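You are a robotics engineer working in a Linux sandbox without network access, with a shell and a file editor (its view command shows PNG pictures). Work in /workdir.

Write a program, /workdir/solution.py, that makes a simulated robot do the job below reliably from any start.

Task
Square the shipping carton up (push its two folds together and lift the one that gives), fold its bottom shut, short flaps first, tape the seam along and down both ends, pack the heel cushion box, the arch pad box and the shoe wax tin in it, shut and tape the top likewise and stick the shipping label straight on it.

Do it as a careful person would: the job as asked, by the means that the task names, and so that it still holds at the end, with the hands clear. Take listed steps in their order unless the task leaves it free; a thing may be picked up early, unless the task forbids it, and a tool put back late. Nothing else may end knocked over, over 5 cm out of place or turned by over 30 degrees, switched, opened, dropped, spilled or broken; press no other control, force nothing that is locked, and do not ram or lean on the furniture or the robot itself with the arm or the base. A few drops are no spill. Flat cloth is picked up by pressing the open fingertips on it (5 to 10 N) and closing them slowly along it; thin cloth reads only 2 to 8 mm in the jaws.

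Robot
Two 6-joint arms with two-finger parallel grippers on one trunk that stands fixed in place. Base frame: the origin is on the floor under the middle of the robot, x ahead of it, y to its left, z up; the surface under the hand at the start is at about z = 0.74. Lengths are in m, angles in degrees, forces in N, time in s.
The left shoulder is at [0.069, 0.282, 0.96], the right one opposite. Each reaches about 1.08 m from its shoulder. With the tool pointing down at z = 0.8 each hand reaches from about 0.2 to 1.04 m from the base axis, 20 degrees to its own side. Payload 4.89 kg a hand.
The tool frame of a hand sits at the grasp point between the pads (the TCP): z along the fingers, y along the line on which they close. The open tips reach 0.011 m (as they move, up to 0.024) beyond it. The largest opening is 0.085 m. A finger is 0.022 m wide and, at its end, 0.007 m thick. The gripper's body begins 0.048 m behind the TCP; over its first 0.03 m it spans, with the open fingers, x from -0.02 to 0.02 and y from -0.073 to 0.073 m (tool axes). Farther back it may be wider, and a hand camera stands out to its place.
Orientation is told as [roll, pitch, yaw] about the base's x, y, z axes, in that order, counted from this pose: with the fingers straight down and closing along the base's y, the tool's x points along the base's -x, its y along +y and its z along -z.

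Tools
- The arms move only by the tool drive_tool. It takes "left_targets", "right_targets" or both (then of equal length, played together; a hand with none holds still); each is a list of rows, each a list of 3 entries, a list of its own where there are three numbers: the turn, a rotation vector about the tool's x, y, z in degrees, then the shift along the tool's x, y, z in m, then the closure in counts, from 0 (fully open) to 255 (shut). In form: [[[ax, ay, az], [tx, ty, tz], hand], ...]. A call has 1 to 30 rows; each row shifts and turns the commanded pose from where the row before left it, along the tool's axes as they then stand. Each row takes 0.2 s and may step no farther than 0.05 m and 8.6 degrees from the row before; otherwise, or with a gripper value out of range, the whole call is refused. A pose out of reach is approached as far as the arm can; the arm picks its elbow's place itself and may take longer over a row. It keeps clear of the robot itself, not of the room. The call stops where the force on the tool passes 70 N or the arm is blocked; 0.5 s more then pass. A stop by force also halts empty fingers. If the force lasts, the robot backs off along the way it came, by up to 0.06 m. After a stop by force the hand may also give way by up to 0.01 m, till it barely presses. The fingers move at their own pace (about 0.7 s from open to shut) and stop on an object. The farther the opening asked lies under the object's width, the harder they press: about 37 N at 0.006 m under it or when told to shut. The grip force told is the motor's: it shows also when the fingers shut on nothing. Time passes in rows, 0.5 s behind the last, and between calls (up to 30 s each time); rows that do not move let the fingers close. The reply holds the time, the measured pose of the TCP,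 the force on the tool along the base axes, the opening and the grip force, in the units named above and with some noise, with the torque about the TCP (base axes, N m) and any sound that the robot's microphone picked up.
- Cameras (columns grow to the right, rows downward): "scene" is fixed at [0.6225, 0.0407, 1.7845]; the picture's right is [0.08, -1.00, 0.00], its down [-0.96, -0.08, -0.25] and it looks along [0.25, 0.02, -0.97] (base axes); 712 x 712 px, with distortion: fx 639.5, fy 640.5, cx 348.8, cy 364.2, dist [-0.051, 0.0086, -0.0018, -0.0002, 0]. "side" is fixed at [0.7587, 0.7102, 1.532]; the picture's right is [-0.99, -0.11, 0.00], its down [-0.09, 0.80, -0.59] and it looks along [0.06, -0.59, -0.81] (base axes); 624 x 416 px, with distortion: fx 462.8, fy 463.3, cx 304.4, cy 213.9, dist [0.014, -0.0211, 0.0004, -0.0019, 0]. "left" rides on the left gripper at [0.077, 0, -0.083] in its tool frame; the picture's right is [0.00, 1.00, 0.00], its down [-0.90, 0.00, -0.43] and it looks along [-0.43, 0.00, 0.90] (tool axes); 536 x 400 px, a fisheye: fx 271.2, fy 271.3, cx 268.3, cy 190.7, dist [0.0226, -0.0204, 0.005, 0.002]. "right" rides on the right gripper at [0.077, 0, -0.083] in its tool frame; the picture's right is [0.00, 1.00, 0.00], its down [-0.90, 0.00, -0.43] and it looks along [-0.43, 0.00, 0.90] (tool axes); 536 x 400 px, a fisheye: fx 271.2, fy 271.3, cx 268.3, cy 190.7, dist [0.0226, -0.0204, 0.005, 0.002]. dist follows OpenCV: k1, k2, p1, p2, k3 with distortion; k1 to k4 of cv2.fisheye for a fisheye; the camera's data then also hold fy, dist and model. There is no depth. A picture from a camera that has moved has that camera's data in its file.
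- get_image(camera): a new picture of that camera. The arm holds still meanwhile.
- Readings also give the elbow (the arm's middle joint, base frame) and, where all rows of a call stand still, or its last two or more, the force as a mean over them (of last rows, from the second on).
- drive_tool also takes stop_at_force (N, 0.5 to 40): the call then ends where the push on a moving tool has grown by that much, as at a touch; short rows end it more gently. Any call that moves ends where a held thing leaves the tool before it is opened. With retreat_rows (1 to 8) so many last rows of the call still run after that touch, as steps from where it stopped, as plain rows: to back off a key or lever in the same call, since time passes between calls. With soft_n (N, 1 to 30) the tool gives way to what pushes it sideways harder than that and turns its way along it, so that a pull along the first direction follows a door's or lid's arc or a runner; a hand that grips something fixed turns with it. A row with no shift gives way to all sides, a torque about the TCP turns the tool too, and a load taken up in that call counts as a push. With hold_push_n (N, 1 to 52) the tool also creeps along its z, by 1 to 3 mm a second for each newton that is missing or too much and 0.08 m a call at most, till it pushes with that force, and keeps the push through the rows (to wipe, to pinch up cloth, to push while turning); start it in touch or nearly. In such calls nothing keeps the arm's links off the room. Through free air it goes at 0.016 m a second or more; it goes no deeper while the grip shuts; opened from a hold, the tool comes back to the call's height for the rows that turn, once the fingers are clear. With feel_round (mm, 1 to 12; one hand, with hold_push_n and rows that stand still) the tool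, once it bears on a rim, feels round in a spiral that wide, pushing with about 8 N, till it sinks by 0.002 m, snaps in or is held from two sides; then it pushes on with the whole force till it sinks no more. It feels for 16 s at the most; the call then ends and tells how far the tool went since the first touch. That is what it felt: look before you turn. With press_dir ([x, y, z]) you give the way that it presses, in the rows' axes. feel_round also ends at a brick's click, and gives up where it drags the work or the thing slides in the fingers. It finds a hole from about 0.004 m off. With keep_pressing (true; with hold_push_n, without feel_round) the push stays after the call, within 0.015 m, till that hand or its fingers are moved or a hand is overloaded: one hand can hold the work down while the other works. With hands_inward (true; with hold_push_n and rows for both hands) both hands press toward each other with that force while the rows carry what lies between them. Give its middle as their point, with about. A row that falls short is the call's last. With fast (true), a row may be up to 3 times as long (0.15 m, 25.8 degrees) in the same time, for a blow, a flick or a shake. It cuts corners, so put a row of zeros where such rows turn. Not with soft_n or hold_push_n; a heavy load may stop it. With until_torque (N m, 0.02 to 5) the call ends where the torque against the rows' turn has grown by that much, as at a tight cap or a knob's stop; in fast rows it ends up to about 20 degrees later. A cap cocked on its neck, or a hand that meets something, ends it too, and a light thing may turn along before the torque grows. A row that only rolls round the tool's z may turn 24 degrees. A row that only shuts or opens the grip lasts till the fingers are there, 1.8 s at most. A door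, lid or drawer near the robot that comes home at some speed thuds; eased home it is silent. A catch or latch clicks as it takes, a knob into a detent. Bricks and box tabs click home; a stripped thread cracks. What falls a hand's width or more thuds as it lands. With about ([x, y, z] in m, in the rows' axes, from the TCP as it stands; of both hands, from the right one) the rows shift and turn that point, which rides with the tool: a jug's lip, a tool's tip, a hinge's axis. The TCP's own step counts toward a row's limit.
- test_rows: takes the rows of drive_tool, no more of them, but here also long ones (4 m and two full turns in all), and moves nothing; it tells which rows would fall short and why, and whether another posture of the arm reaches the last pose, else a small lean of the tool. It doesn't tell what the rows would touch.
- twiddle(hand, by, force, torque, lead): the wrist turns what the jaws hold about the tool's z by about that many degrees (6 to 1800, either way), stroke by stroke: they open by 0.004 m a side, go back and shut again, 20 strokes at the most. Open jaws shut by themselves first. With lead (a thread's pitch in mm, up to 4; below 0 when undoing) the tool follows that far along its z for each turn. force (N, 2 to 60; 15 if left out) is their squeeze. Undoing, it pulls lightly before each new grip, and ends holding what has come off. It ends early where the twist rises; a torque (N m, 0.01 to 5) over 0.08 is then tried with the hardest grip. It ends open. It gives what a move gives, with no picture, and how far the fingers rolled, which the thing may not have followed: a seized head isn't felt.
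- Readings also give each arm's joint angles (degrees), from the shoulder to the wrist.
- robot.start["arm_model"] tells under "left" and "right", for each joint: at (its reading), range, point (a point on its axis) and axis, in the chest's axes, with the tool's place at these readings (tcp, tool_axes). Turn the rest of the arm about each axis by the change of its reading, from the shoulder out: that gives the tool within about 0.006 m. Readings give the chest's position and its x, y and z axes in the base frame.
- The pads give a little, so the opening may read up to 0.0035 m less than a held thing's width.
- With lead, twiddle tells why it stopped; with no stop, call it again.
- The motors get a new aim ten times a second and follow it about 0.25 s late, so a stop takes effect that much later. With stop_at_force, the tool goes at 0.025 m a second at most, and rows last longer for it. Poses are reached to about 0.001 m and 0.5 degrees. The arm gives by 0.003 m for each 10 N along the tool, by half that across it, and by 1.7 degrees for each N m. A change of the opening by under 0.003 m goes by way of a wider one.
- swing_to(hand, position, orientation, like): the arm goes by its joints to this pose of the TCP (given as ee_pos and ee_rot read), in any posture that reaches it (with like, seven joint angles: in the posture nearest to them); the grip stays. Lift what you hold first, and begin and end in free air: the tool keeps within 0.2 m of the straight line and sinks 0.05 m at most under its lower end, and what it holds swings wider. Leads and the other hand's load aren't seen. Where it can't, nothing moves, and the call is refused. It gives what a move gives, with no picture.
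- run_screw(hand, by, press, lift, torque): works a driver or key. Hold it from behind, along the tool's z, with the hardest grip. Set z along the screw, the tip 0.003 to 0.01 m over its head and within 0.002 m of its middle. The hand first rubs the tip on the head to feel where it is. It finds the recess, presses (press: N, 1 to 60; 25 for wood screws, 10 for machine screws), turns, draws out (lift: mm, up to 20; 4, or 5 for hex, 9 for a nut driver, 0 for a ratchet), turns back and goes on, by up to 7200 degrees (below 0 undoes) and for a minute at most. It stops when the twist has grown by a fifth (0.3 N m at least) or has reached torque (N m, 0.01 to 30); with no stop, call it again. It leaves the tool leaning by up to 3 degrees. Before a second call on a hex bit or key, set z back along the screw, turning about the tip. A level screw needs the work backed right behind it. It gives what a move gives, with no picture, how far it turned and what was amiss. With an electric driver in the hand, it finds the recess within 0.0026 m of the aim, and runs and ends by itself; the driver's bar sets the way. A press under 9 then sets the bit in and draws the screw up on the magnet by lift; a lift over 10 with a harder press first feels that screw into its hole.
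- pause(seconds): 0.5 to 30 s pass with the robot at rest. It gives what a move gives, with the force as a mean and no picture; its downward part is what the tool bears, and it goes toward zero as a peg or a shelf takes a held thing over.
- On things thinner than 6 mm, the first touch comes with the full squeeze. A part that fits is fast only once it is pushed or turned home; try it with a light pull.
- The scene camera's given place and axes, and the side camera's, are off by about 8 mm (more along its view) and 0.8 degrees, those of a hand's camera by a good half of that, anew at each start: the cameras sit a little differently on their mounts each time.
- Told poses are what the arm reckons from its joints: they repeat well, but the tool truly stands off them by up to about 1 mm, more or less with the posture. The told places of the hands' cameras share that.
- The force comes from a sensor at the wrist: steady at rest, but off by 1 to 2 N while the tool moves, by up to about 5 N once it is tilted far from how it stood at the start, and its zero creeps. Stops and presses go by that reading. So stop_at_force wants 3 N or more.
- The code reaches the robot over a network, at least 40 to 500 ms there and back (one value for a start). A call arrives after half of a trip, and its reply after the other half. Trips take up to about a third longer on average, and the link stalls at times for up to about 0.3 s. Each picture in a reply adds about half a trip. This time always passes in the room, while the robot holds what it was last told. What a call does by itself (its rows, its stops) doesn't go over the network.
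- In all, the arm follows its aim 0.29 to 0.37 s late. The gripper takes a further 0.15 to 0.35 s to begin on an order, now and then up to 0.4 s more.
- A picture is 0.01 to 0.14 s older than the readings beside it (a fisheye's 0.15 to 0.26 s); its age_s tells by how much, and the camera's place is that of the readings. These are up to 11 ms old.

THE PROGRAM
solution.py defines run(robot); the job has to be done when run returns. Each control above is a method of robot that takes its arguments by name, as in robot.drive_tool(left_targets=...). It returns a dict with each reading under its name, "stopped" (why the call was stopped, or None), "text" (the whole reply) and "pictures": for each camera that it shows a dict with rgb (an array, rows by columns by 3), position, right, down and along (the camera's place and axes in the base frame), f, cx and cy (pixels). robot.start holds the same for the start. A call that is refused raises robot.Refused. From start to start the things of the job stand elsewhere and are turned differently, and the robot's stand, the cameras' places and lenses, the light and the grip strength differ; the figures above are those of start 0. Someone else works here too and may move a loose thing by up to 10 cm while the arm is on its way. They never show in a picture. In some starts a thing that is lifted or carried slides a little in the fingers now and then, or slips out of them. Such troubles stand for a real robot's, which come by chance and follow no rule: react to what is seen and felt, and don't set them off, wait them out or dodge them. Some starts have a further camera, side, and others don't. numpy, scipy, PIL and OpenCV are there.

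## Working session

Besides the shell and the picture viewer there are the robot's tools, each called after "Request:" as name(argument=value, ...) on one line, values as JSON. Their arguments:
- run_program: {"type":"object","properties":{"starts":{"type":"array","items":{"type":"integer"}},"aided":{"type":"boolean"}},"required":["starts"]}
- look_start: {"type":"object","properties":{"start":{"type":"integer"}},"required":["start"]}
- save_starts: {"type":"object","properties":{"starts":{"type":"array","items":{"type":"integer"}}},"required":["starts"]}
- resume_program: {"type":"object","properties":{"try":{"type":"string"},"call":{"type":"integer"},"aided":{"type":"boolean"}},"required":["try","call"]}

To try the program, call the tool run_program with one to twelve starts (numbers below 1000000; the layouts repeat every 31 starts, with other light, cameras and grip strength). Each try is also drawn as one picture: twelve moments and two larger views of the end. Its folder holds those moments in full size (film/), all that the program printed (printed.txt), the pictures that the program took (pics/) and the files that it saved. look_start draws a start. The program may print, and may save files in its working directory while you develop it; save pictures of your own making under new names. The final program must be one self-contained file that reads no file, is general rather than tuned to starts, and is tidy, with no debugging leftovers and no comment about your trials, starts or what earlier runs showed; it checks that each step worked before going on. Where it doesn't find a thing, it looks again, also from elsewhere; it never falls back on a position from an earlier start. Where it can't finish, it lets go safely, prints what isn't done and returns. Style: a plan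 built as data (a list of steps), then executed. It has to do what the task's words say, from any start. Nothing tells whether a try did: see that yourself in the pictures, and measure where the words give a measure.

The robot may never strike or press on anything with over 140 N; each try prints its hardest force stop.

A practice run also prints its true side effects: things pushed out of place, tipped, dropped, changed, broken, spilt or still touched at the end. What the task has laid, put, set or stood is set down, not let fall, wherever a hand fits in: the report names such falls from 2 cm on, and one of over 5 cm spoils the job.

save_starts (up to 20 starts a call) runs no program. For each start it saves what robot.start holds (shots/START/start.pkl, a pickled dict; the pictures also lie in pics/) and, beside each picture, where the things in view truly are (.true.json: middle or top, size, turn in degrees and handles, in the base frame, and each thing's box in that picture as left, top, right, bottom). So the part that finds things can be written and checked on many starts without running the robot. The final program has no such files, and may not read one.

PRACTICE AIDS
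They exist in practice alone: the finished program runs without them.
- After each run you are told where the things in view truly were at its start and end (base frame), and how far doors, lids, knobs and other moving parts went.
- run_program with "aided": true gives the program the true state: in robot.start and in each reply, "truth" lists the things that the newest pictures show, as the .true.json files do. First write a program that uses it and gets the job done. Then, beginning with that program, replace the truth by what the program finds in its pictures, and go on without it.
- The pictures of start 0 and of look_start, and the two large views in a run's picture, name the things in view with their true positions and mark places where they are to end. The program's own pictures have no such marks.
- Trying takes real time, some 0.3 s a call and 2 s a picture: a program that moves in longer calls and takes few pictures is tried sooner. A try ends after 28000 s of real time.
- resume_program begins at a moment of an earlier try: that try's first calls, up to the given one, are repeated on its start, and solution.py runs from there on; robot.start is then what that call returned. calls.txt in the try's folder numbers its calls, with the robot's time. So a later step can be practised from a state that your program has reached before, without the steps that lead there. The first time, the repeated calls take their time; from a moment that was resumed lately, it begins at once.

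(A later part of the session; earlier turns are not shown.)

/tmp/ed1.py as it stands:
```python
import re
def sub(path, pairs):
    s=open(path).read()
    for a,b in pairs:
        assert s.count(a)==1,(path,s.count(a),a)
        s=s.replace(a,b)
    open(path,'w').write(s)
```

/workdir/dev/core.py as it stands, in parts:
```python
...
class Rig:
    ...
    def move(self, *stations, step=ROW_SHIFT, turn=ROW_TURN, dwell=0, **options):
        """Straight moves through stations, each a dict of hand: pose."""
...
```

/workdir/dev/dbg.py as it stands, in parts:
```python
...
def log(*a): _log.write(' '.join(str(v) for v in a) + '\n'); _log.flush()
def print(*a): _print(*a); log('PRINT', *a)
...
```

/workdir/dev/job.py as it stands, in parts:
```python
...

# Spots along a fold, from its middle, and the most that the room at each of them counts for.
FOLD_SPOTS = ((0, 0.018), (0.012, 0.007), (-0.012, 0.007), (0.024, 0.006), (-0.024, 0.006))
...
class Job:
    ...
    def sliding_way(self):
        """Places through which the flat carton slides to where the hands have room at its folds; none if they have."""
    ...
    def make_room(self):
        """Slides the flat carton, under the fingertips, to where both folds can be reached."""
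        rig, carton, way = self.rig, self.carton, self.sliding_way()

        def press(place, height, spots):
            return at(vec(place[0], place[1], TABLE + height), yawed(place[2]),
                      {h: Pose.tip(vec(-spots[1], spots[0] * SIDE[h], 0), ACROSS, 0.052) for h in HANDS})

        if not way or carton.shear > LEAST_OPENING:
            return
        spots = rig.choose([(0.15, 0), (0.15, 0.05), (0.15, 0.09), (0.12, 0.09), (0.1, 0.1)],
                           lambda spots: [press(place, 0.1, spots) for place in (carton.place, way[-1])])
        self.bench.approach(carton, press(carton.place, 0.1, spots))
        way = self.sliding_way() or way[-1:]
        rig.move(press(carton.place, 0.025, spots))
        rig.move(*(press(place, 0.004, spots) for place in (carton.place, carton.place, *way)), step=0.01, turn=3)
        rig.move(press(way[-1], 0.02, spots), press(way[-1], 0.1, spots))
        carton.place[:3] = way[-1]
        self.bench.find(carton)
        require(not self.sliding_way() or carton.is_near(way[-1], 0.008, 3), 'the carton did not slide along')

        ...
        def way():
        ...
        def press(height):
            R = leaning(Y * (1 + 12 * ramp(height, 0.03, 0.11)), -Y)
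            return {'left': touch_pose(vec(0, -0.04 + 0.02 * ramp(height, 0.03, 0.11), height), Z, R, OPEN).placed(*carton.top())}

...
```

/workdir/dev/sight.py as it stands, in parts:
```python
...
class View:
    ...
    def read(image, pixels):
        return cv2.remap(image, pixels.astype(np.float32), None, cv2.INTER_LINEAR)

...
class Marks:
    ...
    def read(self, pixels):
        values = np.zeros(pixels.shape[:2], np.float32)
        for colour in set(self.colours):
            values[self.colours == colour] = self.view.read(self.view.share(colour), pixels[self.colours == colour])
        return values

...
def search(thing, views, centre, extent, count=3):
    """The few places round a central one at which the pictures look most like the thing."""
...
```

```bash
cd /workdir && sed -n 278,484p dev/job.py
```

```text
        frames, grips, raised = way(), {}, rot(Y, -tip) @ Z * 0.012 * (tipped == TOP_UP)
        pitches = (45, 55, 35, 65, 25) if tip else (60, 75, 45, 90)
        options = [(splay, pitch, flip, raised) for splay, pitch, flip in product((45, 35, 55, 28, 65, 20), pitches, (1, -1))
                   if flip > 0 or splay >= 45]
        for hand in HANDS:
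            grips[hand] = rig.choose(options, lambda grip: stations({**grips, hand: grip}), ['carton'])
        self.bench.approach(carton, hold(frames[0], 0.03, grips))
        frames = way()
        rig.move(hold(frames[0], -0.005, grips), step=0.01, dwell=1)
        carton.elsewhere = [carton.place]
        carton.place = np.r_[goal, carton.shear if carton.bottom_shut else 90, FLAPS_OPEN if tip else carton.flaps, tipped]
        rig.move(*(hold(frame, -0.005, grips) for frame in frames[1:-1]), dwell=1)
        rig.move(hold(frames[-1], -0.005, grips), hold(frames[-1], 0.025, grips), step=0.007)
        views = self.bench.find(carton)
        require(carton.tipped == tipped and carton.is_near(goal, 0.035, 9), 'the carton did not go along')
        if tipped == BOTTOM_UP and carton.flaps.max() < 20:
            self.bench.calibrate(views)

    def keep_in_place(self):
        """Brings the carton back if it has left the work place."""
        self.carry(self.carton.tipped, WORK_YAW)

    # ---- flaps

    def fold_short_flaps(self, angle):
        """Bends both short flaps past flat, so that they stay down."""
        rig, carton = self.rig, self.carton

        def flap(hand, pitch, angle, away=0.0):
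            origin, Q = carton.top()
            out = Q[:, 0] * SIDE[hand]
            return flap_pose(origin + out * LENGTH / 2 + Z * (SHORT_HINGE - HALF_HEIGHT), out, angle, 0.06,
                             rot(Y, -pitch) @ leaning(out * 15, out), away=away)

        def flaps(angle, away=0.0):
            return {hand: flap(hand, pitch, angle, away) for hand, pitch in pitches.items()}

        self.keep_in_place()
        pitches = {h: rig.choose((15, 22, 30), lambda pitch: [{h: flap(h, pitch, a, 0.025)} for a in (0, 40, 80)], ['carton'])
                   for h in HANDS}
        self.bench.approach(carton, flaps(0, 0.025))
        rig.move(flaps(0), *(flaps(a) for a in np.linspace(15, 95, 7)))
        rig.move(flaps((95 + angle) / 2), flaps(angle), stop_at_force=15)
        rig.pause(4)
        rig.move(*(flaps(a) for a in np.linspace(100, 40, 5)), flaps(30, 0.03))
        carton.flaps[:] = SHORT_FOLDED
        self.bench.find(carton)
        require(carton.flaps[0] > 45, 'the short flaps do not stay down')

    def fold_long_flaps(self):
        """Holds the short flaps down and folds the long ones over them."""
        rig, carton = self.rig, self.carton

        def press(height):
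            R = leaning(Y * (1 + 12 * ramp(height, 0.03, 0.11)), -Y)
            return {'left': touch_pose(vec(0, -0.04 + 0.02 * ramp(height, 0.03, 0.11), height), Z, R, OPEN).placed(*carton.top())}

        def flap(hand, angle, away=0.0, lean=None):
            out, radius = -Y * SIDE[hand], {'left': 0.08, 'right': 0.084}[hand]
            R = leaning(leans[hand] if lean is None else lean, out)
            pose = flap_pose(out * WIDTH / 2 - Z * 0.001, out, angle, radius - (radius - 0.055) * angle / 90, R, 0.05, away)
            return {hand: pose.placed(*carton.top())}

        if carton.flaps[1] > 35:
            return
        self.keep_in_place()
        leans = {'right': Y * 22, 'left': rig.choose([vec(along, -15, 0) for along in (0, 10, 20, 30)],
                                                     lambda lean: [flap('left', a, 0.02, lean) for a in (0, 45, 90)], ['carton'])}
        self.bench.approach(carton, {**press(0.11), **flap('right', 0, 0.025)})
        rig.move(press(0.03), press(0), step=0.025)
        rig.move(press(-0.028), dwell=1, stop_at_force=20)
        rig.move(*(flap('right', a) for a in (0, 8, 16, 25, 35, 45, 60, 75, 90)), flap('right', 90, -0.004))
        rig.move(press(0.125))
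        rig.travel(flap('left', 0, 0.02))
        rig.move(*(flap('left', a) for a in np.linspace(0, 92, 9)))
        rig.pause(4)
        rig.move(*({**flap('left', a, away), **flap('right', a, away)} for a, away in ((70, 0), (50, 0), (35, 0.03))))
        carton.flaps[:] = LONG_FOLDED
        self.bench.find(carton)
        require(carton.flaps[1] > 35, 'the long flaps do not stay down')

    # ---- taking and setting down

    def take(self, hand, thing, grasps, width, balls):
        """Picks a thing up by one of its grasps; where reach is short, the hand leans and the thing tilts into it."""
        rig, bench = self.rig, self.bench
        openings = (max(width + 0.02, min(width + 0.033, 0.07)), width + 0.015, width + 0.01, width + 0.007)

        def reach(opening, roll, grasp):
            pose = grasp.placed(thing.foot(), thing.axes())
            return Pose(pose.p, pose.R @ rot(X, roll), opening)

        opening, roll, grasp = rig.choose(product(openings, (0, -5, 5, -10, 10), grasps),
                                          lambda option: [{hand: reach(*option).back(d)} for d in (0, 0.08)],
                                          [thing.name, 'order board', 'bench'], 0.004)
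        bench.approach(thing, {hand: reach(opening, roll, grasp).back(0.08) - thing.sidestep()})
        pose = reach(opening, roll, grasp)
        reached = rig.move({hand: pose - thing.sidestep()}, {hand: pose}, stop_at_force=15)
        if reached:
            rig.grip(**{hand: 0.0})
        if not reached or abs(rig.opening(hand) - width) > 0.007:
            rig.grip(**{hand: opening})
            bench.missing.append(thing)
            raise Failure('the %s is not in the fingers' % thing.name)
        self.held[hand] = Held(thing, grasp, balls)
        self.homes.setdefault(thing, (pose, thing.place))
        rig.load[hand] = self.held[hand].load()
        bench.things.remove(thing)
        bench.map_room()
        rig.move({hand: rig.aim[hand] + Z * 0.015}, {hand: rig.aim[hand] + vec(-0.01, 0, 0.07)}, step=0.025)
        self.check_hold(hand)

    def is_holding(self, hand):
        return self.rig.opening(hand) > 0.006

    def feel_hold(self, hand):
        require(self.is_holding(hand), 'the %s has slipped out of the fingers' % self.held[hand].name)

    def see_hold(self, hand):
        """Sees how the thing sits in the hand."""
        held, views = self.held[hand], self.bench.shoot(hand)
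        self.feel_hold(hand)
        held.pose = self.rig.measured(hand)
        fit = refine(held, held.place, views)
        if fit.share < 0.7:
            fit = best_fit(fit, [refine(held, place, views) for place in held.other_shapes()], 0.1)
        if fit.share > 0.5:
            held.place = fit.place
        self.rig.load[hand] = held.load()

    def check_hold(self, hand):
        self.see_hold(hand)
        held = self.held[hand]
        require(np.abs(held.place[:3]).max() < 0.013 and abs(held.place[3]) < held.thing.most_turn,
                'the %s has slid in the fingers' % held.name)

    def set_down(self, hand, pose):
        """Lowers the held thing from over its place until it stands, and opens the fingers as the pose says."""
        rig, held = self.rig, self.held[hand]
        shut = held.carrying(pose).opened(0.0)
        self.feel_hold(hand)
        for force in (3.5, 6):
            touched = not rig.move({hand: shut - Z * 0.025}, step=0.004, stop_at_force=force)
            self.feel_hold(hand)
            require(touched, 'the %s finds nothing to stand on' % held.name)
            if rig.aim[hand].p[2] < shut.p[2] + 0.005:
                break
        self.held[hand] = rig.load[hand] = None
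        del self.homes[held.thing]
        rig.grip(**{hand: pose.o})

    def put_back(self, hand):
        """Sets the held thing down where it was first taken from."""
        rig, held = self.rig, self.held[hand]
        pose, place = self.homes[held.thing]
        rig.travel({OTHER[hand]: PARKED[OTHER[hand]], hand: held.carrying(pose.opened(0.0) + vec(-0.01, 0, 0.11))})
        self.see_hold(hand)
        rig.move(*({hand: held.carrying(pose.opened(0.0) + Z * up)} for up in (0.1, 0.02)), step=0.025, stop_at_force=12)
        self.set_down(hand, pose)
        held.thing.place = place
        self.bench.things.append(held.thing)
        self.bench.map_room()
        rig.move(*({hand: rig.aim[hand].back(distance) - held.thing.sidestep()} for distance in (0, 0.08)))

    # ---- taping

    def draw_gun_out(self):
        """Slides and turns the gun, under the fingertips, away from the back of the bench, where the hand has no room."""
        rig, bench, gun, first = self.rig, self.bench, self.bench.gun, self.bench.gun_at_first

        def too_far(point):
            return (gun.spot(point) - first.spot(point))[0]

        def press(height, turn, shift=0.0):
            return {'right': Pose.tip(gun.spot(ROLL + Z * (ROLL_TOP + height)) - X * shift, yawed(turn) @ DOWN, 0.06)}

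        while (excess := too_far(HANDLE)) > 0.015:
            shift, twist = np.clip(too_far(ROLL) + 0.005, 0, 0.06), np.clip(wrap(first.place[2] - gun.place[2]), -45, 45)
            turn = rig.choose(range(0, 360, 30), lambda turn: [press(0, turn), press(0, turn + twist, shift)], [gun.name], 0.03)
            bench.approach(gun, press(0.07, turn))
            require(not rig.move(press(-0.012, turn), stop_at_force=5), 'the tape gun is not under the fingers')
            height = (rig.aim['right'].p - press(0, turn)['right'].p)[2] - 0.004
            rig.move(press(height, turn), dwell=1)
            rig.move(press(height, turn + twist, shift), step=0.008, turn=3, stop_at_force=15)
            rig.move({'right': rig.aim['right'] + Z * 0.08})
            bench.find(gun)
            require(too_far(HANDLE) < excess - 0.005, 'the tape gun did not slide along')

    def take_gun(self):
        self.draw_gun_out()
        self.take('right', self.bench.gun, [GUN_GRASP + Z * GUN_HEIGHT], 0.022, GUN_BALLS + (0, 0, GUN_HEIGHT, 0))

    def return_gun(self):
        if self.bench.gun in self.homes:
            if not self.held['right']:
                self.take_gun()
            self.put_back('right')

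    def tape(self):
        """Holds the long flaps shut and runs a strip up one end, along the seam and down the other end."""
        rig, carton, offset = self.rig, self.carton, np.zeros(3)

        def hold(height, o):
            return {'left': touch_pose(vec(0.06, 0, height), Z, leaning(X * 20, X), o).placed(*carton.top())}

        def steady(height, along, lean):
            return {'left': touch_pose(vec(along, -0.07, height), Z, leaning(-Y * lean, -Y)).placed(origin, Q)}
```

```bash
cd /workdir && cat > /tmp/lag.py <<'EOF'
import re,glob,numpy as np
for f in sorted(glob.glob('/workdir/runs/0[45]*/log.txt')):
    L=open(f).read().split('\n'); goal=None
    for i,l in enumerate(L):
        m=re.search(r'make_room:\d+\[\d+\] \|l (\d+) (-?\d+) (\d+) .*\|r (\d+) (-?\d+) (\d+)',l)
        if m and int(m[3])>850: goal=((int(m[1])+int(m[4]))/2,(int(m[2])+int(m[5]))/2,np.degrees(np.arctan2(-(int(m[1])-int(m[4])),int(m[2])-int(m[5]))))
        m=re.search(r'loc#\d+ carton (\S+) (\S+) (\S+)',l)
        if m:
            p=[float(m[k]) for k in (1,2,3)]
            if goal: print(f[14:26],'from',last,'goal',np.round(goal),'lag',np.round(np.array(p)-goal,1)); goal=None
            last=p
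EOF
python3 /tmp/lag.py
```

```text
042_start19/ from [853.1, 21.3, 15.5] goal [796.  13.  -0.] lag [2.8 1.  0.6]
042_start19/ from [798.5, 11.9, 0.4] goal [809.  12.   0.] lag [ 0.3  2.4 -0.1]
042_start20/ from [813.8, 36.9, -2.9] goal [748.  41.  -0.] lag [ 6.4 -0.2  0.2]
042_start27/ from [840.7, -38.2, 2.5] goal [749. -10.   0.] lag [ 6.  -1.6  0.2]
042_start28/ from [818.3, 119.6, -1.9] goal [810. 148.   0.] lag [ 1.9 -2.  -0.1]
043_start100 from [801.1, 1.3, 8.8] goal [747.  42.   0.] lag [10.2 -2.4  1.5]
043_start102 from [745.2, -94.9, -6.1] goal [765. -62.   0.] lag [-1.5 -1.5 -0.1]
043_start105 from [776.8, -9.2, 17.0] goal [748. -20.   0.] lag [10.1  1.6 -1.7]
043_start110 from [791.4, -54.3, -1.1] goal [748. -26.   0.] lag [ 6.2 -2.4  0.1]
043_start120 from [841.8, -37.1, 2.8] goal [749.  -9.   0.] lag [ 6.6 -1.  -0.2]
043_start123 from [839.9, -92.9, 4.5] goal [749. -65.  -7.] lag [ 5.4 -0.8 -0.2]
046_start101 from [837.2, 31.9, 16.0] goal [747.  40.   0.] lag [14.2 -1.  -0.2]
046_start103 from [760.1, -44.9, 2.8] goal [748. -57.  -0.] lag [ 8.5  3.9 -1.4]
046_start107 from [838.1, 80.4, -0.3] goal [750.  72.   0.] lag [5.7 0.8 0. ]
046_start112 from [852.4, 20.9, 15.5] goal [808.  25.   0.] lag [13.8 -1.  -0.6]
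046_start112 from [821.5, 23.8, -0.5] goal [807.  24.   0.] lag [ 6.6  0.5 -0.2]
046_start113 from [813.4, 37.1, -2.8] goal [750.  42.   0.] lag [ 3.1 -0.6 -0.4]
046_start114 from [811.6, -71.8, -8.8] goal [750. -24.   0.] lag [ 4.8 -1.4 -0. ]
046_start119 from [848.2, -11.0, 23.2] goal [750.  42.   0.] lag [ 6.  -3.8  0.2]
046_start98/ from [788.7, 79.9, -0.1] goal [746.  72.  -0.] lag [6.6 0.7 0.3]
048_start124 from [819.1, 2.1, -17.5] goal [750.  22.   7.] lag [ 3.1  1.1 -0.4]
048_start130 from [787.6, -71.0, -0.2] goal [763. -75.   0.] lag [ 5.4  1.1 -0. ]
048_start135 from [814.4, -7.8, 5.0] goal [750.  28.   0.] lag [ 4.  -1.9 -0.2]
048_start137 from [832.9, -89.7, 1.5] goal [806. -74.   7.] lag [ 6.1 -1.4 -0.5]
048_start140 from [793.6, -88.1, 26.9] goal [746. -52.  -0.] lag [ 7.3 -3.2  0.4]
048_start142 from [835.4, 162.1, 11.9] goal [696. 170.   0.] lag [57.2  1.1  0.2]
048_start146 from [797.5, 58.0, -26.8] goal [749.  70.   0.] lag [10.4  0.5 -2.2]
048_start148 from [812.3, 171.6, -13.8] goal [778. 212.   0.] lag [15.5 -3.3  3.5]
048_start152 from [818.3, 118.9, -1.8] goal [807. 143.   0.] lag [ 3.6 -0.5 -0.2]
048_start153 from [809.9, -71.8, -40.2] goal [700.   0.  -0.] lag [54.5  1.8 -0.2]
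050_start155 from [818.9, 3.9, -17.2] goal [748.  16.  -7.] lag [ 6.   1.6 -0.3]
050_start160 from [788.9, 81.0, -0.1] goal [750.  73.   0.] lag [ 8.7  1.6 -1.2]
050_start163 from [836.6, 30.1, 15.6] goal [748.  38.   0.] lag [ 7.3 -0.1  0.2]
050_start166 from [814.7, -8.2, 5.0] goal [750.  28.   0.] lag [ 3.7 -1.4  0.1]
050_start168 from [831.9, -88.7, 1.1] goal [806. -72.   7.] lag [ 7.5 -1.8 -0.4]
050_start171 from [793.7, -90.8, 26.6] goal [747. -54.   0.] lag [ 7.6 -2.   0.4]
050_start173 from [833.4, 162.6, 11.9] goal [700. 170.   0.] lag [55.  -0.3  0.3]
050_start176 from [810.7, -71.4, -8.7] goal [747. -28.   0.] lag [ 6.7 -1.4 -0.4]
050_start179 from [812.5, 171.7, -13.6] goal [764. 200.  -7.] lag [ 4.5 -1.9 -0.1]
050_start181 from [847.8, -10.2, 23.3] goal [750.  42.   0.] lag [ 5.7 -4.5  0.3]
050_start183 from [818.5, 118.9, -1.6] goal [809. 146.   0.] lag [ 2.1 -0.4 -0.2]
054_start184 from [810.5, -71.4, -40.5] goal [698.  -3.   0.] lag [58.8 -1.6 -0.5]
054_start193 from [801.4, 0.4, 8.7] goal [750.  40.   0.] lag [ 3.7 -1.1 -0.2]
054_start196 from [758.8, -45.2, 2.5] goal [750. -57.   0.] lag [ 5.8  4.  -0.6]
054_start199 from [831.4, -89.7, 1.4] goal [810. -74.   7.] lag [ 2.7 -1.1 -0.4]
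054_start202 from [792.9, -90.5, 26.3] goal [747. -54.   0.] lag [ 7.  -2.8  1. ]
054_start205 from [852.9, 21.2, 15.5] goal [809.  25.   0.] lag [14.4 -0.8  2.2]
054_start205 from [823.1, 24.3, 2.1] goal [810.  24.   0.] lag [ 9.1 -0.1  0.1]
054_start205 from [818.9, 24.2, -0.0] goal [810.  24.   0.] lag [ 5.4 -0.4  1.3]
054_start208 from [797.5, 58.0, -26.8] goal [747.  70.   0.] lag [ 7.9  0.  -0.5]
054_start214 from [817.2, 119.0, -2.0] goal [810. 143.  -0.] lag [ 2.4 -2.1  0.4]
054_start217 from [819.7, 2.9, -17.6] goal [747.  23.   7.] lag [ 7.   1.  -0.3]
```

```bash
cd /workdir && cp -r dev bak/dev_054 && cat > /tmp/e.py <<'EOF'
exec(open('/tmp/ed1.py').read().split('\nsub(')[0])
sub('/workdir/dev/job.py',[("""        way = self.sliding_way() or way[-1:]
        rig.move(press(carton.place, 0.025, spots))
        rig.move(*(press(place, 0.004, spots) for place in (carton.place, carton.place, *way)), step=0.01, turn=3)
        rig.move(press(way[-1], 0.02, spots), press(way[-1], 0.1, spots))
""","""        way = self.sliding_way() or way[-1:]
        led = way + X * np.clip(way[-1][0] - carton.place[0], -FINGER_GIVE, FINGER_GIVE)
        rig.move(press(carton.place, 0.025, spots))
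        rig.move(*(press(place, 0.004, spots) for place in (carton.place, carton.place, *led)), step=0.01, turn=3)
        rig.move(press(led[-1], 0.02, spots), press(led[-1], 0.1, spots))
"""),
("""# Spots along a fold, from""","""# How far the fingertips trail behind the hand as they drag the carton.
FINGER_GIVE = 0.005

# Spots along a fold, from""")])
EOF
python3 /tmp/e.py && tools/mk.sh dev/dbg.py && grep -n "^X, Y, Z\|^X\b" dev/core.py; cat dev/scene.py
```

```text
built 2127 lines
12:X, Y, Z = np.eye(3)


# ------------------------------------------------------------------ looking

CAMERA_AT = vec(0.077, 0, -0.083)
BENCH = Blocks([block(vec(1.1, 0, TABLE - 0.1), (1.05, 3, 0.2))])
UNSEEN_THINGS = Blocks([block(vec(1.1, 0, TABLE), (1.05, 3, 0.3))])
WHOLE_BENCH = vec(0.8, 0, TABLE), (0.24, 0.6)
AZIMUTHS = {'left': (150, 110, 185, 80), 'right': (235, 265, 200, 290)}


def camera_pose(eye, target, o=OPEN):
    """The pose in which a hand's camera looks from eye at target, past the fingers."""
    z = unit(target - eye)
    R = frame(z, -z * (1, 1, 0)) @ rot(Y, 19)
    return Pose(eye - R @ CAMERA_AT, R, o)


def back_of_bench(x, y):
    """What the arms keep out of: the instruction card and the stand, behind x and to the right of y."""
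    return Blocks([block(vec(x + 0.2, y - 1, 0.9), (0.4, 2, 0.32)), block(vec(1.35, 0, 0.9), (0.4, 3, 0.32))])


class Bench:
    """The things of the job, and the looking that keeps their places up to date."""

    def __init__(self, rig):
        self.rig, self.mats = rig, {}
        self.fixes = {name: np.zeros(6) for name in CAMERA_SLACK}
        self.carton = Carton('carton', 0.8, 0.03, 0, 2, *FLAPS_OPEN, LYING)
        self.gun = Gun('tape gun', 0, 0, 90)
        self.feeder = Feeder('label feeder', 0, 0, 0, FEEDER_HEIGHT)
        self.board = OrderBoard('order board')
        self.goods = {article.name: article for article in (
            Article('heel cushion box', (0.11, 0.052, 0.036), 'blue'),
            Article('arch pad box', (0.12, 0.046, 0.03), 'yellow'),
            Tin('shoe wax tin', (0.055, 0.055, 0.025), 'red'))}
        self.things, self.settled, self.missing, self.sightings = [], [], [], []
        self.gun_at_first, self.surveyed, self.side = None, False, 0
        self.back = back_of_bench(1.02, 1.0)
        rig.room = {'bench': UNSEEN_THINGS, 'back': self.back}

    def map_room(self):
        self.rig.room = {thing.name: Blocks([part.corners for part in thing.parts()]) for thing in self.things}
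        self.rig.room.update(bench=BENCH, back=self.back)

    def shoot(self, *cameras):
        rig = self.rig
        rig.settle([hand for hand in HANDS if hand in cameras and rig.load[hand] is None])
        arms = [arm_balls(h, joints(h, rig.measured(h)), rig.opening(h)) for h in HANDS]
        loaded = np.vstack(arms + [rig.body(h) for h in HANDS])
        return [View(name, rig.robot.get_image(camera=name)['pictures'][name],
                     np.vstack(arms) if name in HANDS else loaded, self.fixes, self.mats) for name in cameras]

    def others(self, thing):
        return [part for other in self.things if other is not thing for part in other.parts()]

    def grounded(self, thing, place):
        """A thing's place; that of an article gets the height of what it would stand on there."""
        if not (isinstance(thing, Article) and self.surveyed):
            return place
        on_board = (np.abs((place[:2] - self.board.place[:2]) @ self.board.axes()[:2, :2]) < ORDER_BOARD[:2] / 2).all()
        return np.r_[place[:3], ORDER_BOARD[2] * on_board, place[4:]]

    def lose(self, thing, place):
        """Notes that a thing has left a hand, and where it is likely to lie."""
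        thing.elsewhere, thing.place, thing.dropped = [thing.place], place, True
        self.things.append(thing)
        self.missing.append(thing)

    def locate(self, thing, views, rigid=False, region=None):
        """Fits a thing to the views, near its last place or anywhere in a region; tells whether it is there.

        A rigid fit only follows a thing of known shape, and leaves one that is out of view where it was."""
        others = self.others(thing)

        def fits(places):
            starts = places if rigid else [start for place in places for start in thing.postures(place)]
            return [refine(thing, self.grounded(thing, start), views, others, rigid) for start in starts]

        if region:
            fit, areas = Fit(thing.place, 0, 0, 0), [(np.r_[region[0][:2], thing.place[2:]], region[1])]
        else:
            fit, *rivals = fits([thing.place] + ([] if rigid else thing.other_shapes()))
            if rigid and fit.seen < 25:
                return True
            fit = best_fit(fit, rivals, 0.05)
            areas = [(place, (0.13, 0.13)) for place in (fit.place, *thing.elsewhere)]
        for area in areas:
            if fit.share < 0.75:
                fit = best_fit(fit, [found for found in fits(search(thing, views, *area)) if found.firmness >= 6], 0.1)
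        if fit.share < thing.least_share - 0.1 * rigid or (fit.firmness < 6 and not rigid):
            return False
        thing.place, thing.elsewhere = self.grounded(thing, fit.place), []
        return True

    def notice(self, thing, views):
        """Takes note if a thing that happens to be in view has been moved."""
        fit = refine(thing, thing.place, views, self.others(thing), rigid=True)
        if fit.seen > 40 and (fit.share < 0.6 or not thing.is_near(fit.place, 0.01, 5)):
            self.locate(thing, views)

    def viewpoints(self, target, hands, turn=0, azimuths=AZIMUTHS, away=0.26, up=0.32):
        """Poses from which the hands' cameras see a point."""
        rig, goals = self.rig, {}
        for hand in hands:
            other = OTHER[hand]
            beside = {other: goals.get(other, rig.aim[other])} if other in goals or other not in hands else {}
            poses = [camera_pose(target + yawed(a) @ X * away * far + Z * up, target)
                     for far in (1, 0.7) for a in np.roll(azimuths[hand], -turn)]
            with suppress(Failure):
                goals[hand] = rig.choose(poses, lambda pose: [{hand: pose, **beside}])
        require(goals, 'there is no room to look from')
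        return goals

    def find(self, thing):
        """Looks at a thing with the empty hands, from other sides if it isn't found; returns the views."""
        self.map_room()
        for turn in range(3):
            goals = self.viewpoints(thing.middle(), [h for h in HANDS if self.rig.load[h] is None], turn + self.side)
            self.rig.travel(goals)
            views = self.shoot('scene', *goals)
            if self.locate(thing, views) or (turn and self.locate(thing, views, region=WHOLE_BENCH)):
                for other in self.things:
                    if other is not thing and other not in self.settled + self.missing:
                        self.notice(other, views)
                self.map_room()
                return views
        raise Failure('the %s is not to be seen' % thing.name)

    def approach(self, thing, goals, margin=0.025):
        """Brings hands to poses near a thing and makes sure that it is still there; returns the views."""
        before = thing.place.copy()
        self.rig.travel(goals, margin)
        views = self.shoot('scene', *goals)
        stayed = self.locate(thing, views, rigid=True) and thing.is_near(before, 0.012, 5)
        self.map_room()
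        if not stayed:
            self.missing.append(thing)
            raise Failure('the %s is no longer where it was' % thing.name)
        return views

    def is_packed(self, article):
        """Looks down into the open carton; tells whether an article's colour shows there."""
        carton = self.carton
        self.map_room()
        self.rig.travel(self.viewpoints(carton.foot(), ['left'], self.side, away=0.05, up=0.38))
        floor = np.mgrid[-0.1:0.101:0.002, -0.08:0.081:0.002, 0.03:0.031].T.reshape(1, -1, 3)
        return self.shoot('left')[0].cover(carton.foot() + floor @ carton.top()[1].T, article.colour) > 0.004

    def calibrate(self, views):
        """Adds views of the carton, as it stands now, to those that tell how the cameras sit."""
        model = copy(self.carton)
        self.sightings.append((model, views, self.others(self.carton)))
        calibrate(self.sightings, self.fixes)
        self.carton.place = model.place.copy()

    def survey(self):
        """Finds everything on the bench, and with the flat carton's help how the cameras sit."""
        rig, carton = self.rig, self.carton
        self.things = []
        self.fixes.update({name: np.zeros(6) for name in CAMERA_SLACK})
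        rig.travel({h: camera_pose(vec(0.55, 0.03 + 0.3 * SIDE[h], 1.2), vec(0.82, 0.03 + 0.28 * SIDE[h], TABLE))
                    for h in HANDS})
        views = self.shoot('scene', *HANDS)
        carton.place = search(carton, views, np.r_[0.8, 0.03, 0, carton.place[3:]], (0.14, 0.26), 1)[0]
        for turn in (1, 2):
            azimuths = {'left': (105, 160, 130), 'right': (200, 255, 230)}
            rig.travel(self.viewpoints(carton.foot(), HANDS, turn - 1 + self.side, azimuths, 0.24, 0.37))
            views += self.shoot(*HANDS)
        self.sightings = []
        self.calibrate(views)
        require(refine(carton, carton.place, views).share > 0.75, 'the flat carton is not to be seen')
        self.things.append(carton)
        for side, things in ((-1, [self.gun, self.feeder]), (1, self.goods.values())):
            for thing in things:
                self.seek(thing, views, (carton.foot() + Y * 0.35 * side, (0.22, 0.26)))
        self.seek(self.board, views, (np.median([article.foot() for article in self.goods.values()], axis=0), (0.06, 0.06)))
        self.back = back_of_bench(max(1.02, self.gun.place[0] + 0.07), carton.place[1] + 0.27)
        self.gun_at_first, self.surveyed = copy(self.gun), True
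        self.map_room()

    def seek(self, thing, views, region):
        """Finds a thing in a region: in these views, or else from other sides."""
        hand, turn = HANDS[int(region[0][1] < 0)], 0
        while not self.locate(thing, views, region=region):
            require(turn < 3, 'the %s is not to be seen' % thing.name)
            self.rig.travel(self.viewpoints(region[0], [hand], turn, up=0.4))
            views, turn = self.shoot('scene', hand), turn + 1
        self.things.append(thing)
```

Request:
run_program(starts=[185,188,191,194,197,200,203,206,209,212,236,189])

```text
start 185: the program ran to its end; ended at 740 s after 384 calls; force stops 0; side effects: none; picture: runs/055_start185/film.png
truly, at the start (base frame, m): shipping carton middle [0.832, -0.003, 0.742], turned -86.0 degrees; heel cushion box middle [0.933, 0.338, 0.767], turned 147.0 degrees; shipping carton inside top [0.787, -0.006, 0.833], turned -86.0 degrees; arch pad box middle [0.889, 0.271, 0.764], turned 147.0 degrees; shoe wax tin middle [0.846, 0.205, 0.761], turned 147.0 degrees; shipping label middle [0.672, -0.383, 0.815], turned -85.0 degrees; label feeder middle [0.686, -0.381, 0.777], turned -85.0 degrees; shipping carton back bottom flap middle [0.75, -0.19, 0.752], turned to 0.0 degrees (shut 90.0, open 0.0); shipping carton back wall middle [0.846, -0.182, 0.752], turned to 178.0 degrees (shut 90.0, open 0.0); shipping carton front bottom flap middle [0.736, -0.01, 0.742], turned to 0.0 degrees (shut 90.0, open 0.0); red tape gun middle [0.887, -0.433, 0.769], turned 77.0 degrees; shipping carton left bottom flap middle [0.738, 0.01, 0.749], turned to 0.0 degrees (shut 90.0, open 0.0); order board middle [0.89, 0.273, 0.744], turned 147.0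 degrees; shipping carton back top flap middle [0.942, -0.175, 0.752], turned to 0.0 degrees (shut 90.0, open 0.0); shipping carton left wall middle [0.83, 0.017, 0.749], turned to 2.0 degrees (shut 90.0, open 0.0)
truly, at the end (base frame, m): shipping carton middle [0.793, 0.016, 0.792], turned -40.0 degrees; heel cushion box middle [0.726, -0.008, 0.765], turned -129.0 degrees; shipping carton inside top [0.735, -0.055, 0.748], turned -40.0 degrees; arch pad box middle [0.777, -0.06, 0.762], turned -130.0 degrees; shoe wax tin middle [0.673, -0.076, 0.76], turned 152.0 degrees; shipping label middle [0.713, -0.088, 0.845], turned -130.0 degrees; label feeder middle [0.686, -0.381, 0.777], turned -85.0 degrees; shipping carton back top flap middle [0.708, -0.093, 0.843], turned to 90.1 degrees (shut 90.0, open 0.0); shipping carton back wall middle [0.679, -0.128, 0.792], turned to 91.3 degrees (shut 90.0, open 0.0); red tape gun middle [0.888, -0.435, 0.769], turned 76.0 degrees; shipping carton right top flap middle [0.787, -0.099, 0.839], turned to 89.9 degrees (shut 90.0, open 0.0)
truly, parts that move: shipping carton back bottom flap turns from 90 (shut) to 0 (open) degrees: 0 at the start, 0 to 90.3 on the way, 90 at the end; shipping carton back wall turns from 90 (shut) to 0 (open) degrees: 178 at the start, 48.6 to 178 on the way, 91.3 at the end; shipping carton front bottom flap turns from 90 (shut) to 0 (open) degrees: 0 at the start, 0 to 90.3 on the way, 90 at the end; shipping carton left bottom flap turns from 90 (shut) to 0 (open) degrees: 0 at the start, 0 to 116.5 on the way, 89.7 at the end; shipping carton back top flap turns from 90 (shut) to 0 (open) degrees: 0 at the start, -1.5 to 90.3 on the way, 90.1 at the end; shipping carton left wall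 turns from 90 (shut) to 0 (open) degrees: 2 at the start, 2 to 131.4 on the way, 88.7 at the end; shipping carton left top flap turns from 90 (shut) to 0 (open) degrees: 0 at the start, 0 to 113.9 on the way, 89.9 at the end; shipping carton front top flap turns from 90 (shut) to 0 (open) degrees: 0 at the start, -1.2 to 90.3 on the way, 90.1 at the end
The carton is packed, taped and labelled.

start 188: the program ran to its end; ended at 702 s after 368 calls; force stops 0; side effects: none; picture: runs/055_start188/film.png
truly, at the start (base frame, m): shipping carton middle [0.788, 0.07, 0.742], turned -90.0 degrees; heel cushion box middle [0.853, 0.449, 0.767], turned -171.0 degrees; shipping carton inside top [0.743, 0.07, 0.833], turned -90.0 degrees; arch pad box middle [0.865, 0.37, 0.764], turned -171.0 degrees; shoe wax tin middle [0.877, 0.292, 0.761], turned -171.0 degrees; shipping label middle [0.709, -0.34, 0.815], turned -90.0 degrees; shipping carton back bottom flap middle [0.692, -0.11, 0.752], turned to 0.0 degrees (shut 90.0, open 0.0); shipping carton right bottom flap middle [0.696, -0.13, 0.745], turned to -0.0 degrees (shut 90.0, open 0.0); order board middle [0.865, 0.372, 0.744], turned -171.0 degrees; shipping carton back wall middle [0.788, -0.11, 0.752], turned to 178.0 degrees (shut 90.0, open 0.0); label feeder middle [0.723, -0.34, 0.777], turned -90.0 degrees; shipping carton right wall middle [0.788, -0.13, 0.745], turned to 2.0 degrees (shut 90.0, open 0.0); shipping carton front bottom flap middle [0.692, 0.07, 0.742], turned to 0.0 degrees (shut 90.0, open 0.0); shipping carton left bottom flap middle [0.696, 0.09, 0.749], turned to 0.0 degrees (shut 90.0, open 0.0)
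truly, at the end (base frame, m): shipping carton middle [0.795, 0.101, 0.792], turned -40.0 degrees; heel cushion box middle [0.73, 0.074, 0.765], turned -129.0 degrees; shipping carton inside top [0.736, 0.031, 0.748], turned -40.0 degrees; arch pad box middle [0.78, 0.026, 0.762], turned -130.0 degrees; shoe wax tin middle [0.674, 0.009, 0.76], turned -167.0 degrees; shipping label middle [0.716, 0.0, 0.845], turned -130.0 degrees; label feeder middle [0.723, -0.34, 0.777], turned -90.0 degrees; red tape gun middle [0.887, -0.405, 0.769], turned 88.0 degrees; order board middle [0.865, 0.372, 0.744], turned -171.0 degrees; shipping carton left top flap middle [0.687, 0.073, 0.839], turned to 89.9 degrees (shut 90.0, open 0.0); shipping carton left wall middle [0.651, 0.102, 0.792], turned to 89.2 degrees (shut 90.0, open 0.0)
truly, parts that move: shipping carton back bottom flap turns from 90 (shut) to 0 (open) degrees: 0 at the start, 0 to 90.3 on the way, 90 at the end; shipping carton right bottom flap turns from 90 (shut) to 0 (open) degrees: -0 at the start, -0 to 124.3 on the way, 89.7 at the end; shipping carton back wall turns from 90 (shut) to 0 (open) degrees: 178 at the start, 48.7 to 178 on the way, 90.8 at the end; shipping carton right wall turns from 90 (shut) to 0 (open) degrees: 2 at the start, 2 to 131.3 on the way, 89.2 at the end; shipping carton front bottom flap turns from 90 (shut) to 0 (open) degrees: 0 at the start, 0 to 90.3 on the way, 90 at the end; shipping carton left bottom flap turns from 90 (shut) to 0 (open) degrees: 0 at the start, 0 to 116.2 on the way, 89.7 at the end; shipping carton left wall turns from 90 (shut) to 0 (open) degrees: 2 at the start, 2 to 131.3 on the way, 89.2 at the end; shipping carton left top flap turns from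 90 (shut) to 0 (open) degrees: 0 at the start, 0 to 113.8 on the way, 89.9 at the end
The carton is packed, taped and labelled.

start 191: the program ran to its end; ended at 864 s after 384 calls; force stops 0; side effects: none; picture: runs/055_start191/film.png
truly, at the start (base frame, m): heel cushion box middle [0.757, 0.486, 0.767], turned -136.0 degrees; shipping carton inside top [0.743, 0.17, 0.833], turned -90.0 degrees; arch pad box middle [0.812, 0.429, 0.764], turned -136.0 degrees; shoe wax tin middle [0.867, 0.372, 0.761], turned -136.0 degrees; shipping label middle [0.709, -0.24, 0.815], turned -90.0 degrees; shipping carton back bottom flap middle [0.692, -0.01, 0.752], turned to 0.0 degrees (shut 90.0, open 0.0); shipping carton right bottom flap middle [0.696, -0.03, 0.745], turned to -0.0 degrees (shut 90.0, open 0.0); shipping carton left bottom flap middle [0.696, 0.19, 0.749], turned to 0.0 degrees (shut 90.0, open 0.0); label feeder middle [0.723, -0.24, 0.777], turned -90.0 degrees; shipping carton front bottom flap middle [0.692, 0.17, 0.742], turned to 0.0 degrees (shut 90.0, open 0.0); shipping carton back wall middle [0.788, -0.01, 0.752], turned to 178.0 degrees (shut 90.0, open 0.0); shipping carton right wall middle [0.788, -0.03, 0.745], turned to 2.0 degrees (shut 90.0, open 0.0); order board middle [0.811, 0.43, 0.744], turned -136.0 degrees; shipping carton left wall middle [0.788, 0.19, 0.749], turned to 2.0 degrees (shut 90.0, open 0.0)
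truly, at the end (base frame, m): shipping carton middle [0.794, 0.115, 0.792], turned -39.0 degrees; heel cushion box middle [0.727, 0.089, 0.765], turned -129.0 degrees; shipping carton inside top [0.736, 0.043, 0.748], turned -39.0 degrees; arch pad box middle [0.781, 0.037, 0.762], turned -129.0 degrees; shoe wax tin middle [0.675, 0.023, 0.76], turned -130.0 degrees; shipping label middle [0.717, 0.01, 0.846], turned -129.0 degrees; label feeder middle [0.723, -0.24, 0.777], turned -90.0 degrees; order board middle [0.811, 0.43, 0.744], turned -136.0 degrees; shipping carton left top flap middle [0.688, 0.084, 0.839], turned to 89.8 degrees (shut 90.0, open 0.0); shipping carton left wall middle [0.651, 0.112, 0.792], turned to 88.1 degrees (shut 90.0, open 0.0); red tape gun middle [0.889, -0.305, 0.769], turned 89.0 degrees; shipping carton front top flap middle [0.765, 0.079, 0.843], turned to 90.1 degrees (shut 90.0, open 0.0)
truly, parts that move: shipping carton back bottom flap turns from 90 (shut) to 0 (open) degrees: 0 at the start, 0 to 90.3 on the way, 90 at the end; shipping carton right bottom flap turns from 90 (shut) to 0 (open) degrees: -0 at the start, -0 to 120.3 on the way, 89.7 at the end; shipping carton left bottom flap turns from 90 (shut) to 0 (open) degrees: 0 at the start, 0 to 117.5 on the way, 89.7 at the end; shipping carton front bottom flap turns from 90 (shut) to 0 (open) degrees: 0 at the start, 0 to 90.3 on the way, 90 at the end; shipping carton back wall turns from 90 (shut) to 0 (open) degrees: 178 at the start, 49 to 178 on the way, 91.9 at the end; shipping carton right wall turns from 90 (shut) to 0 (open) degrees: 2 at the start, 2 to 131 on the way, 88.1 at the end; shipping carton left wall turns from 90 (shut) to 0 (open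) degrees: 2 at the start, 2 to 131 on the way, 88.1 at the end; shipping carton left top flap turns from 90 (shut) to 0 (open) degrees: 0 at the start, 0 to 112.9 on the way, 89.8 at the end
The carton is packed, taped and labelled.

start 194: the program ran to its end; ended at 813 s after 382 calls; force stops 0; side effects: none; picture: runs/055_start194/film.png
truly, at the start (base frame, m): heel cushion box middle [0.968, 0.394, 0.767], turned 108.0 degrees; shipping carton inside top [0.769, 0.107, 0.833], turned -74.0 degrees; arch pad box middle [0.892, 0.37, 0.764], turned 108.0 degrees; shoe wax tin middle [0.817, 0.346, 0.761], turned 108.0 degrees; shipping label middle [0.696, -0.338, 0.815], turned -65.0 degrees; label feeder middle [0.708, -0.333, 0.777], turned -65.0 degrees; shipping carton back bottom flap middle [0.769, -0.08, 0.752], turned to 0.0 degrees (shut 90.0, open 0.0); shipping carton right bottom flap middle [0.778, -0.099, 0.745], turned to -0.0 degrees (shut 90.0, open 0.0); shipping carton left bottom flap middle [0.718, 0.113, 0.749], turned to 0.0 degrees (shut 90.0, open 0.0); shipping carton front bottom flap middle [0.719, 0.093, 0.742], turned to 0.0 degrees (shut 90.0, open 0.0)
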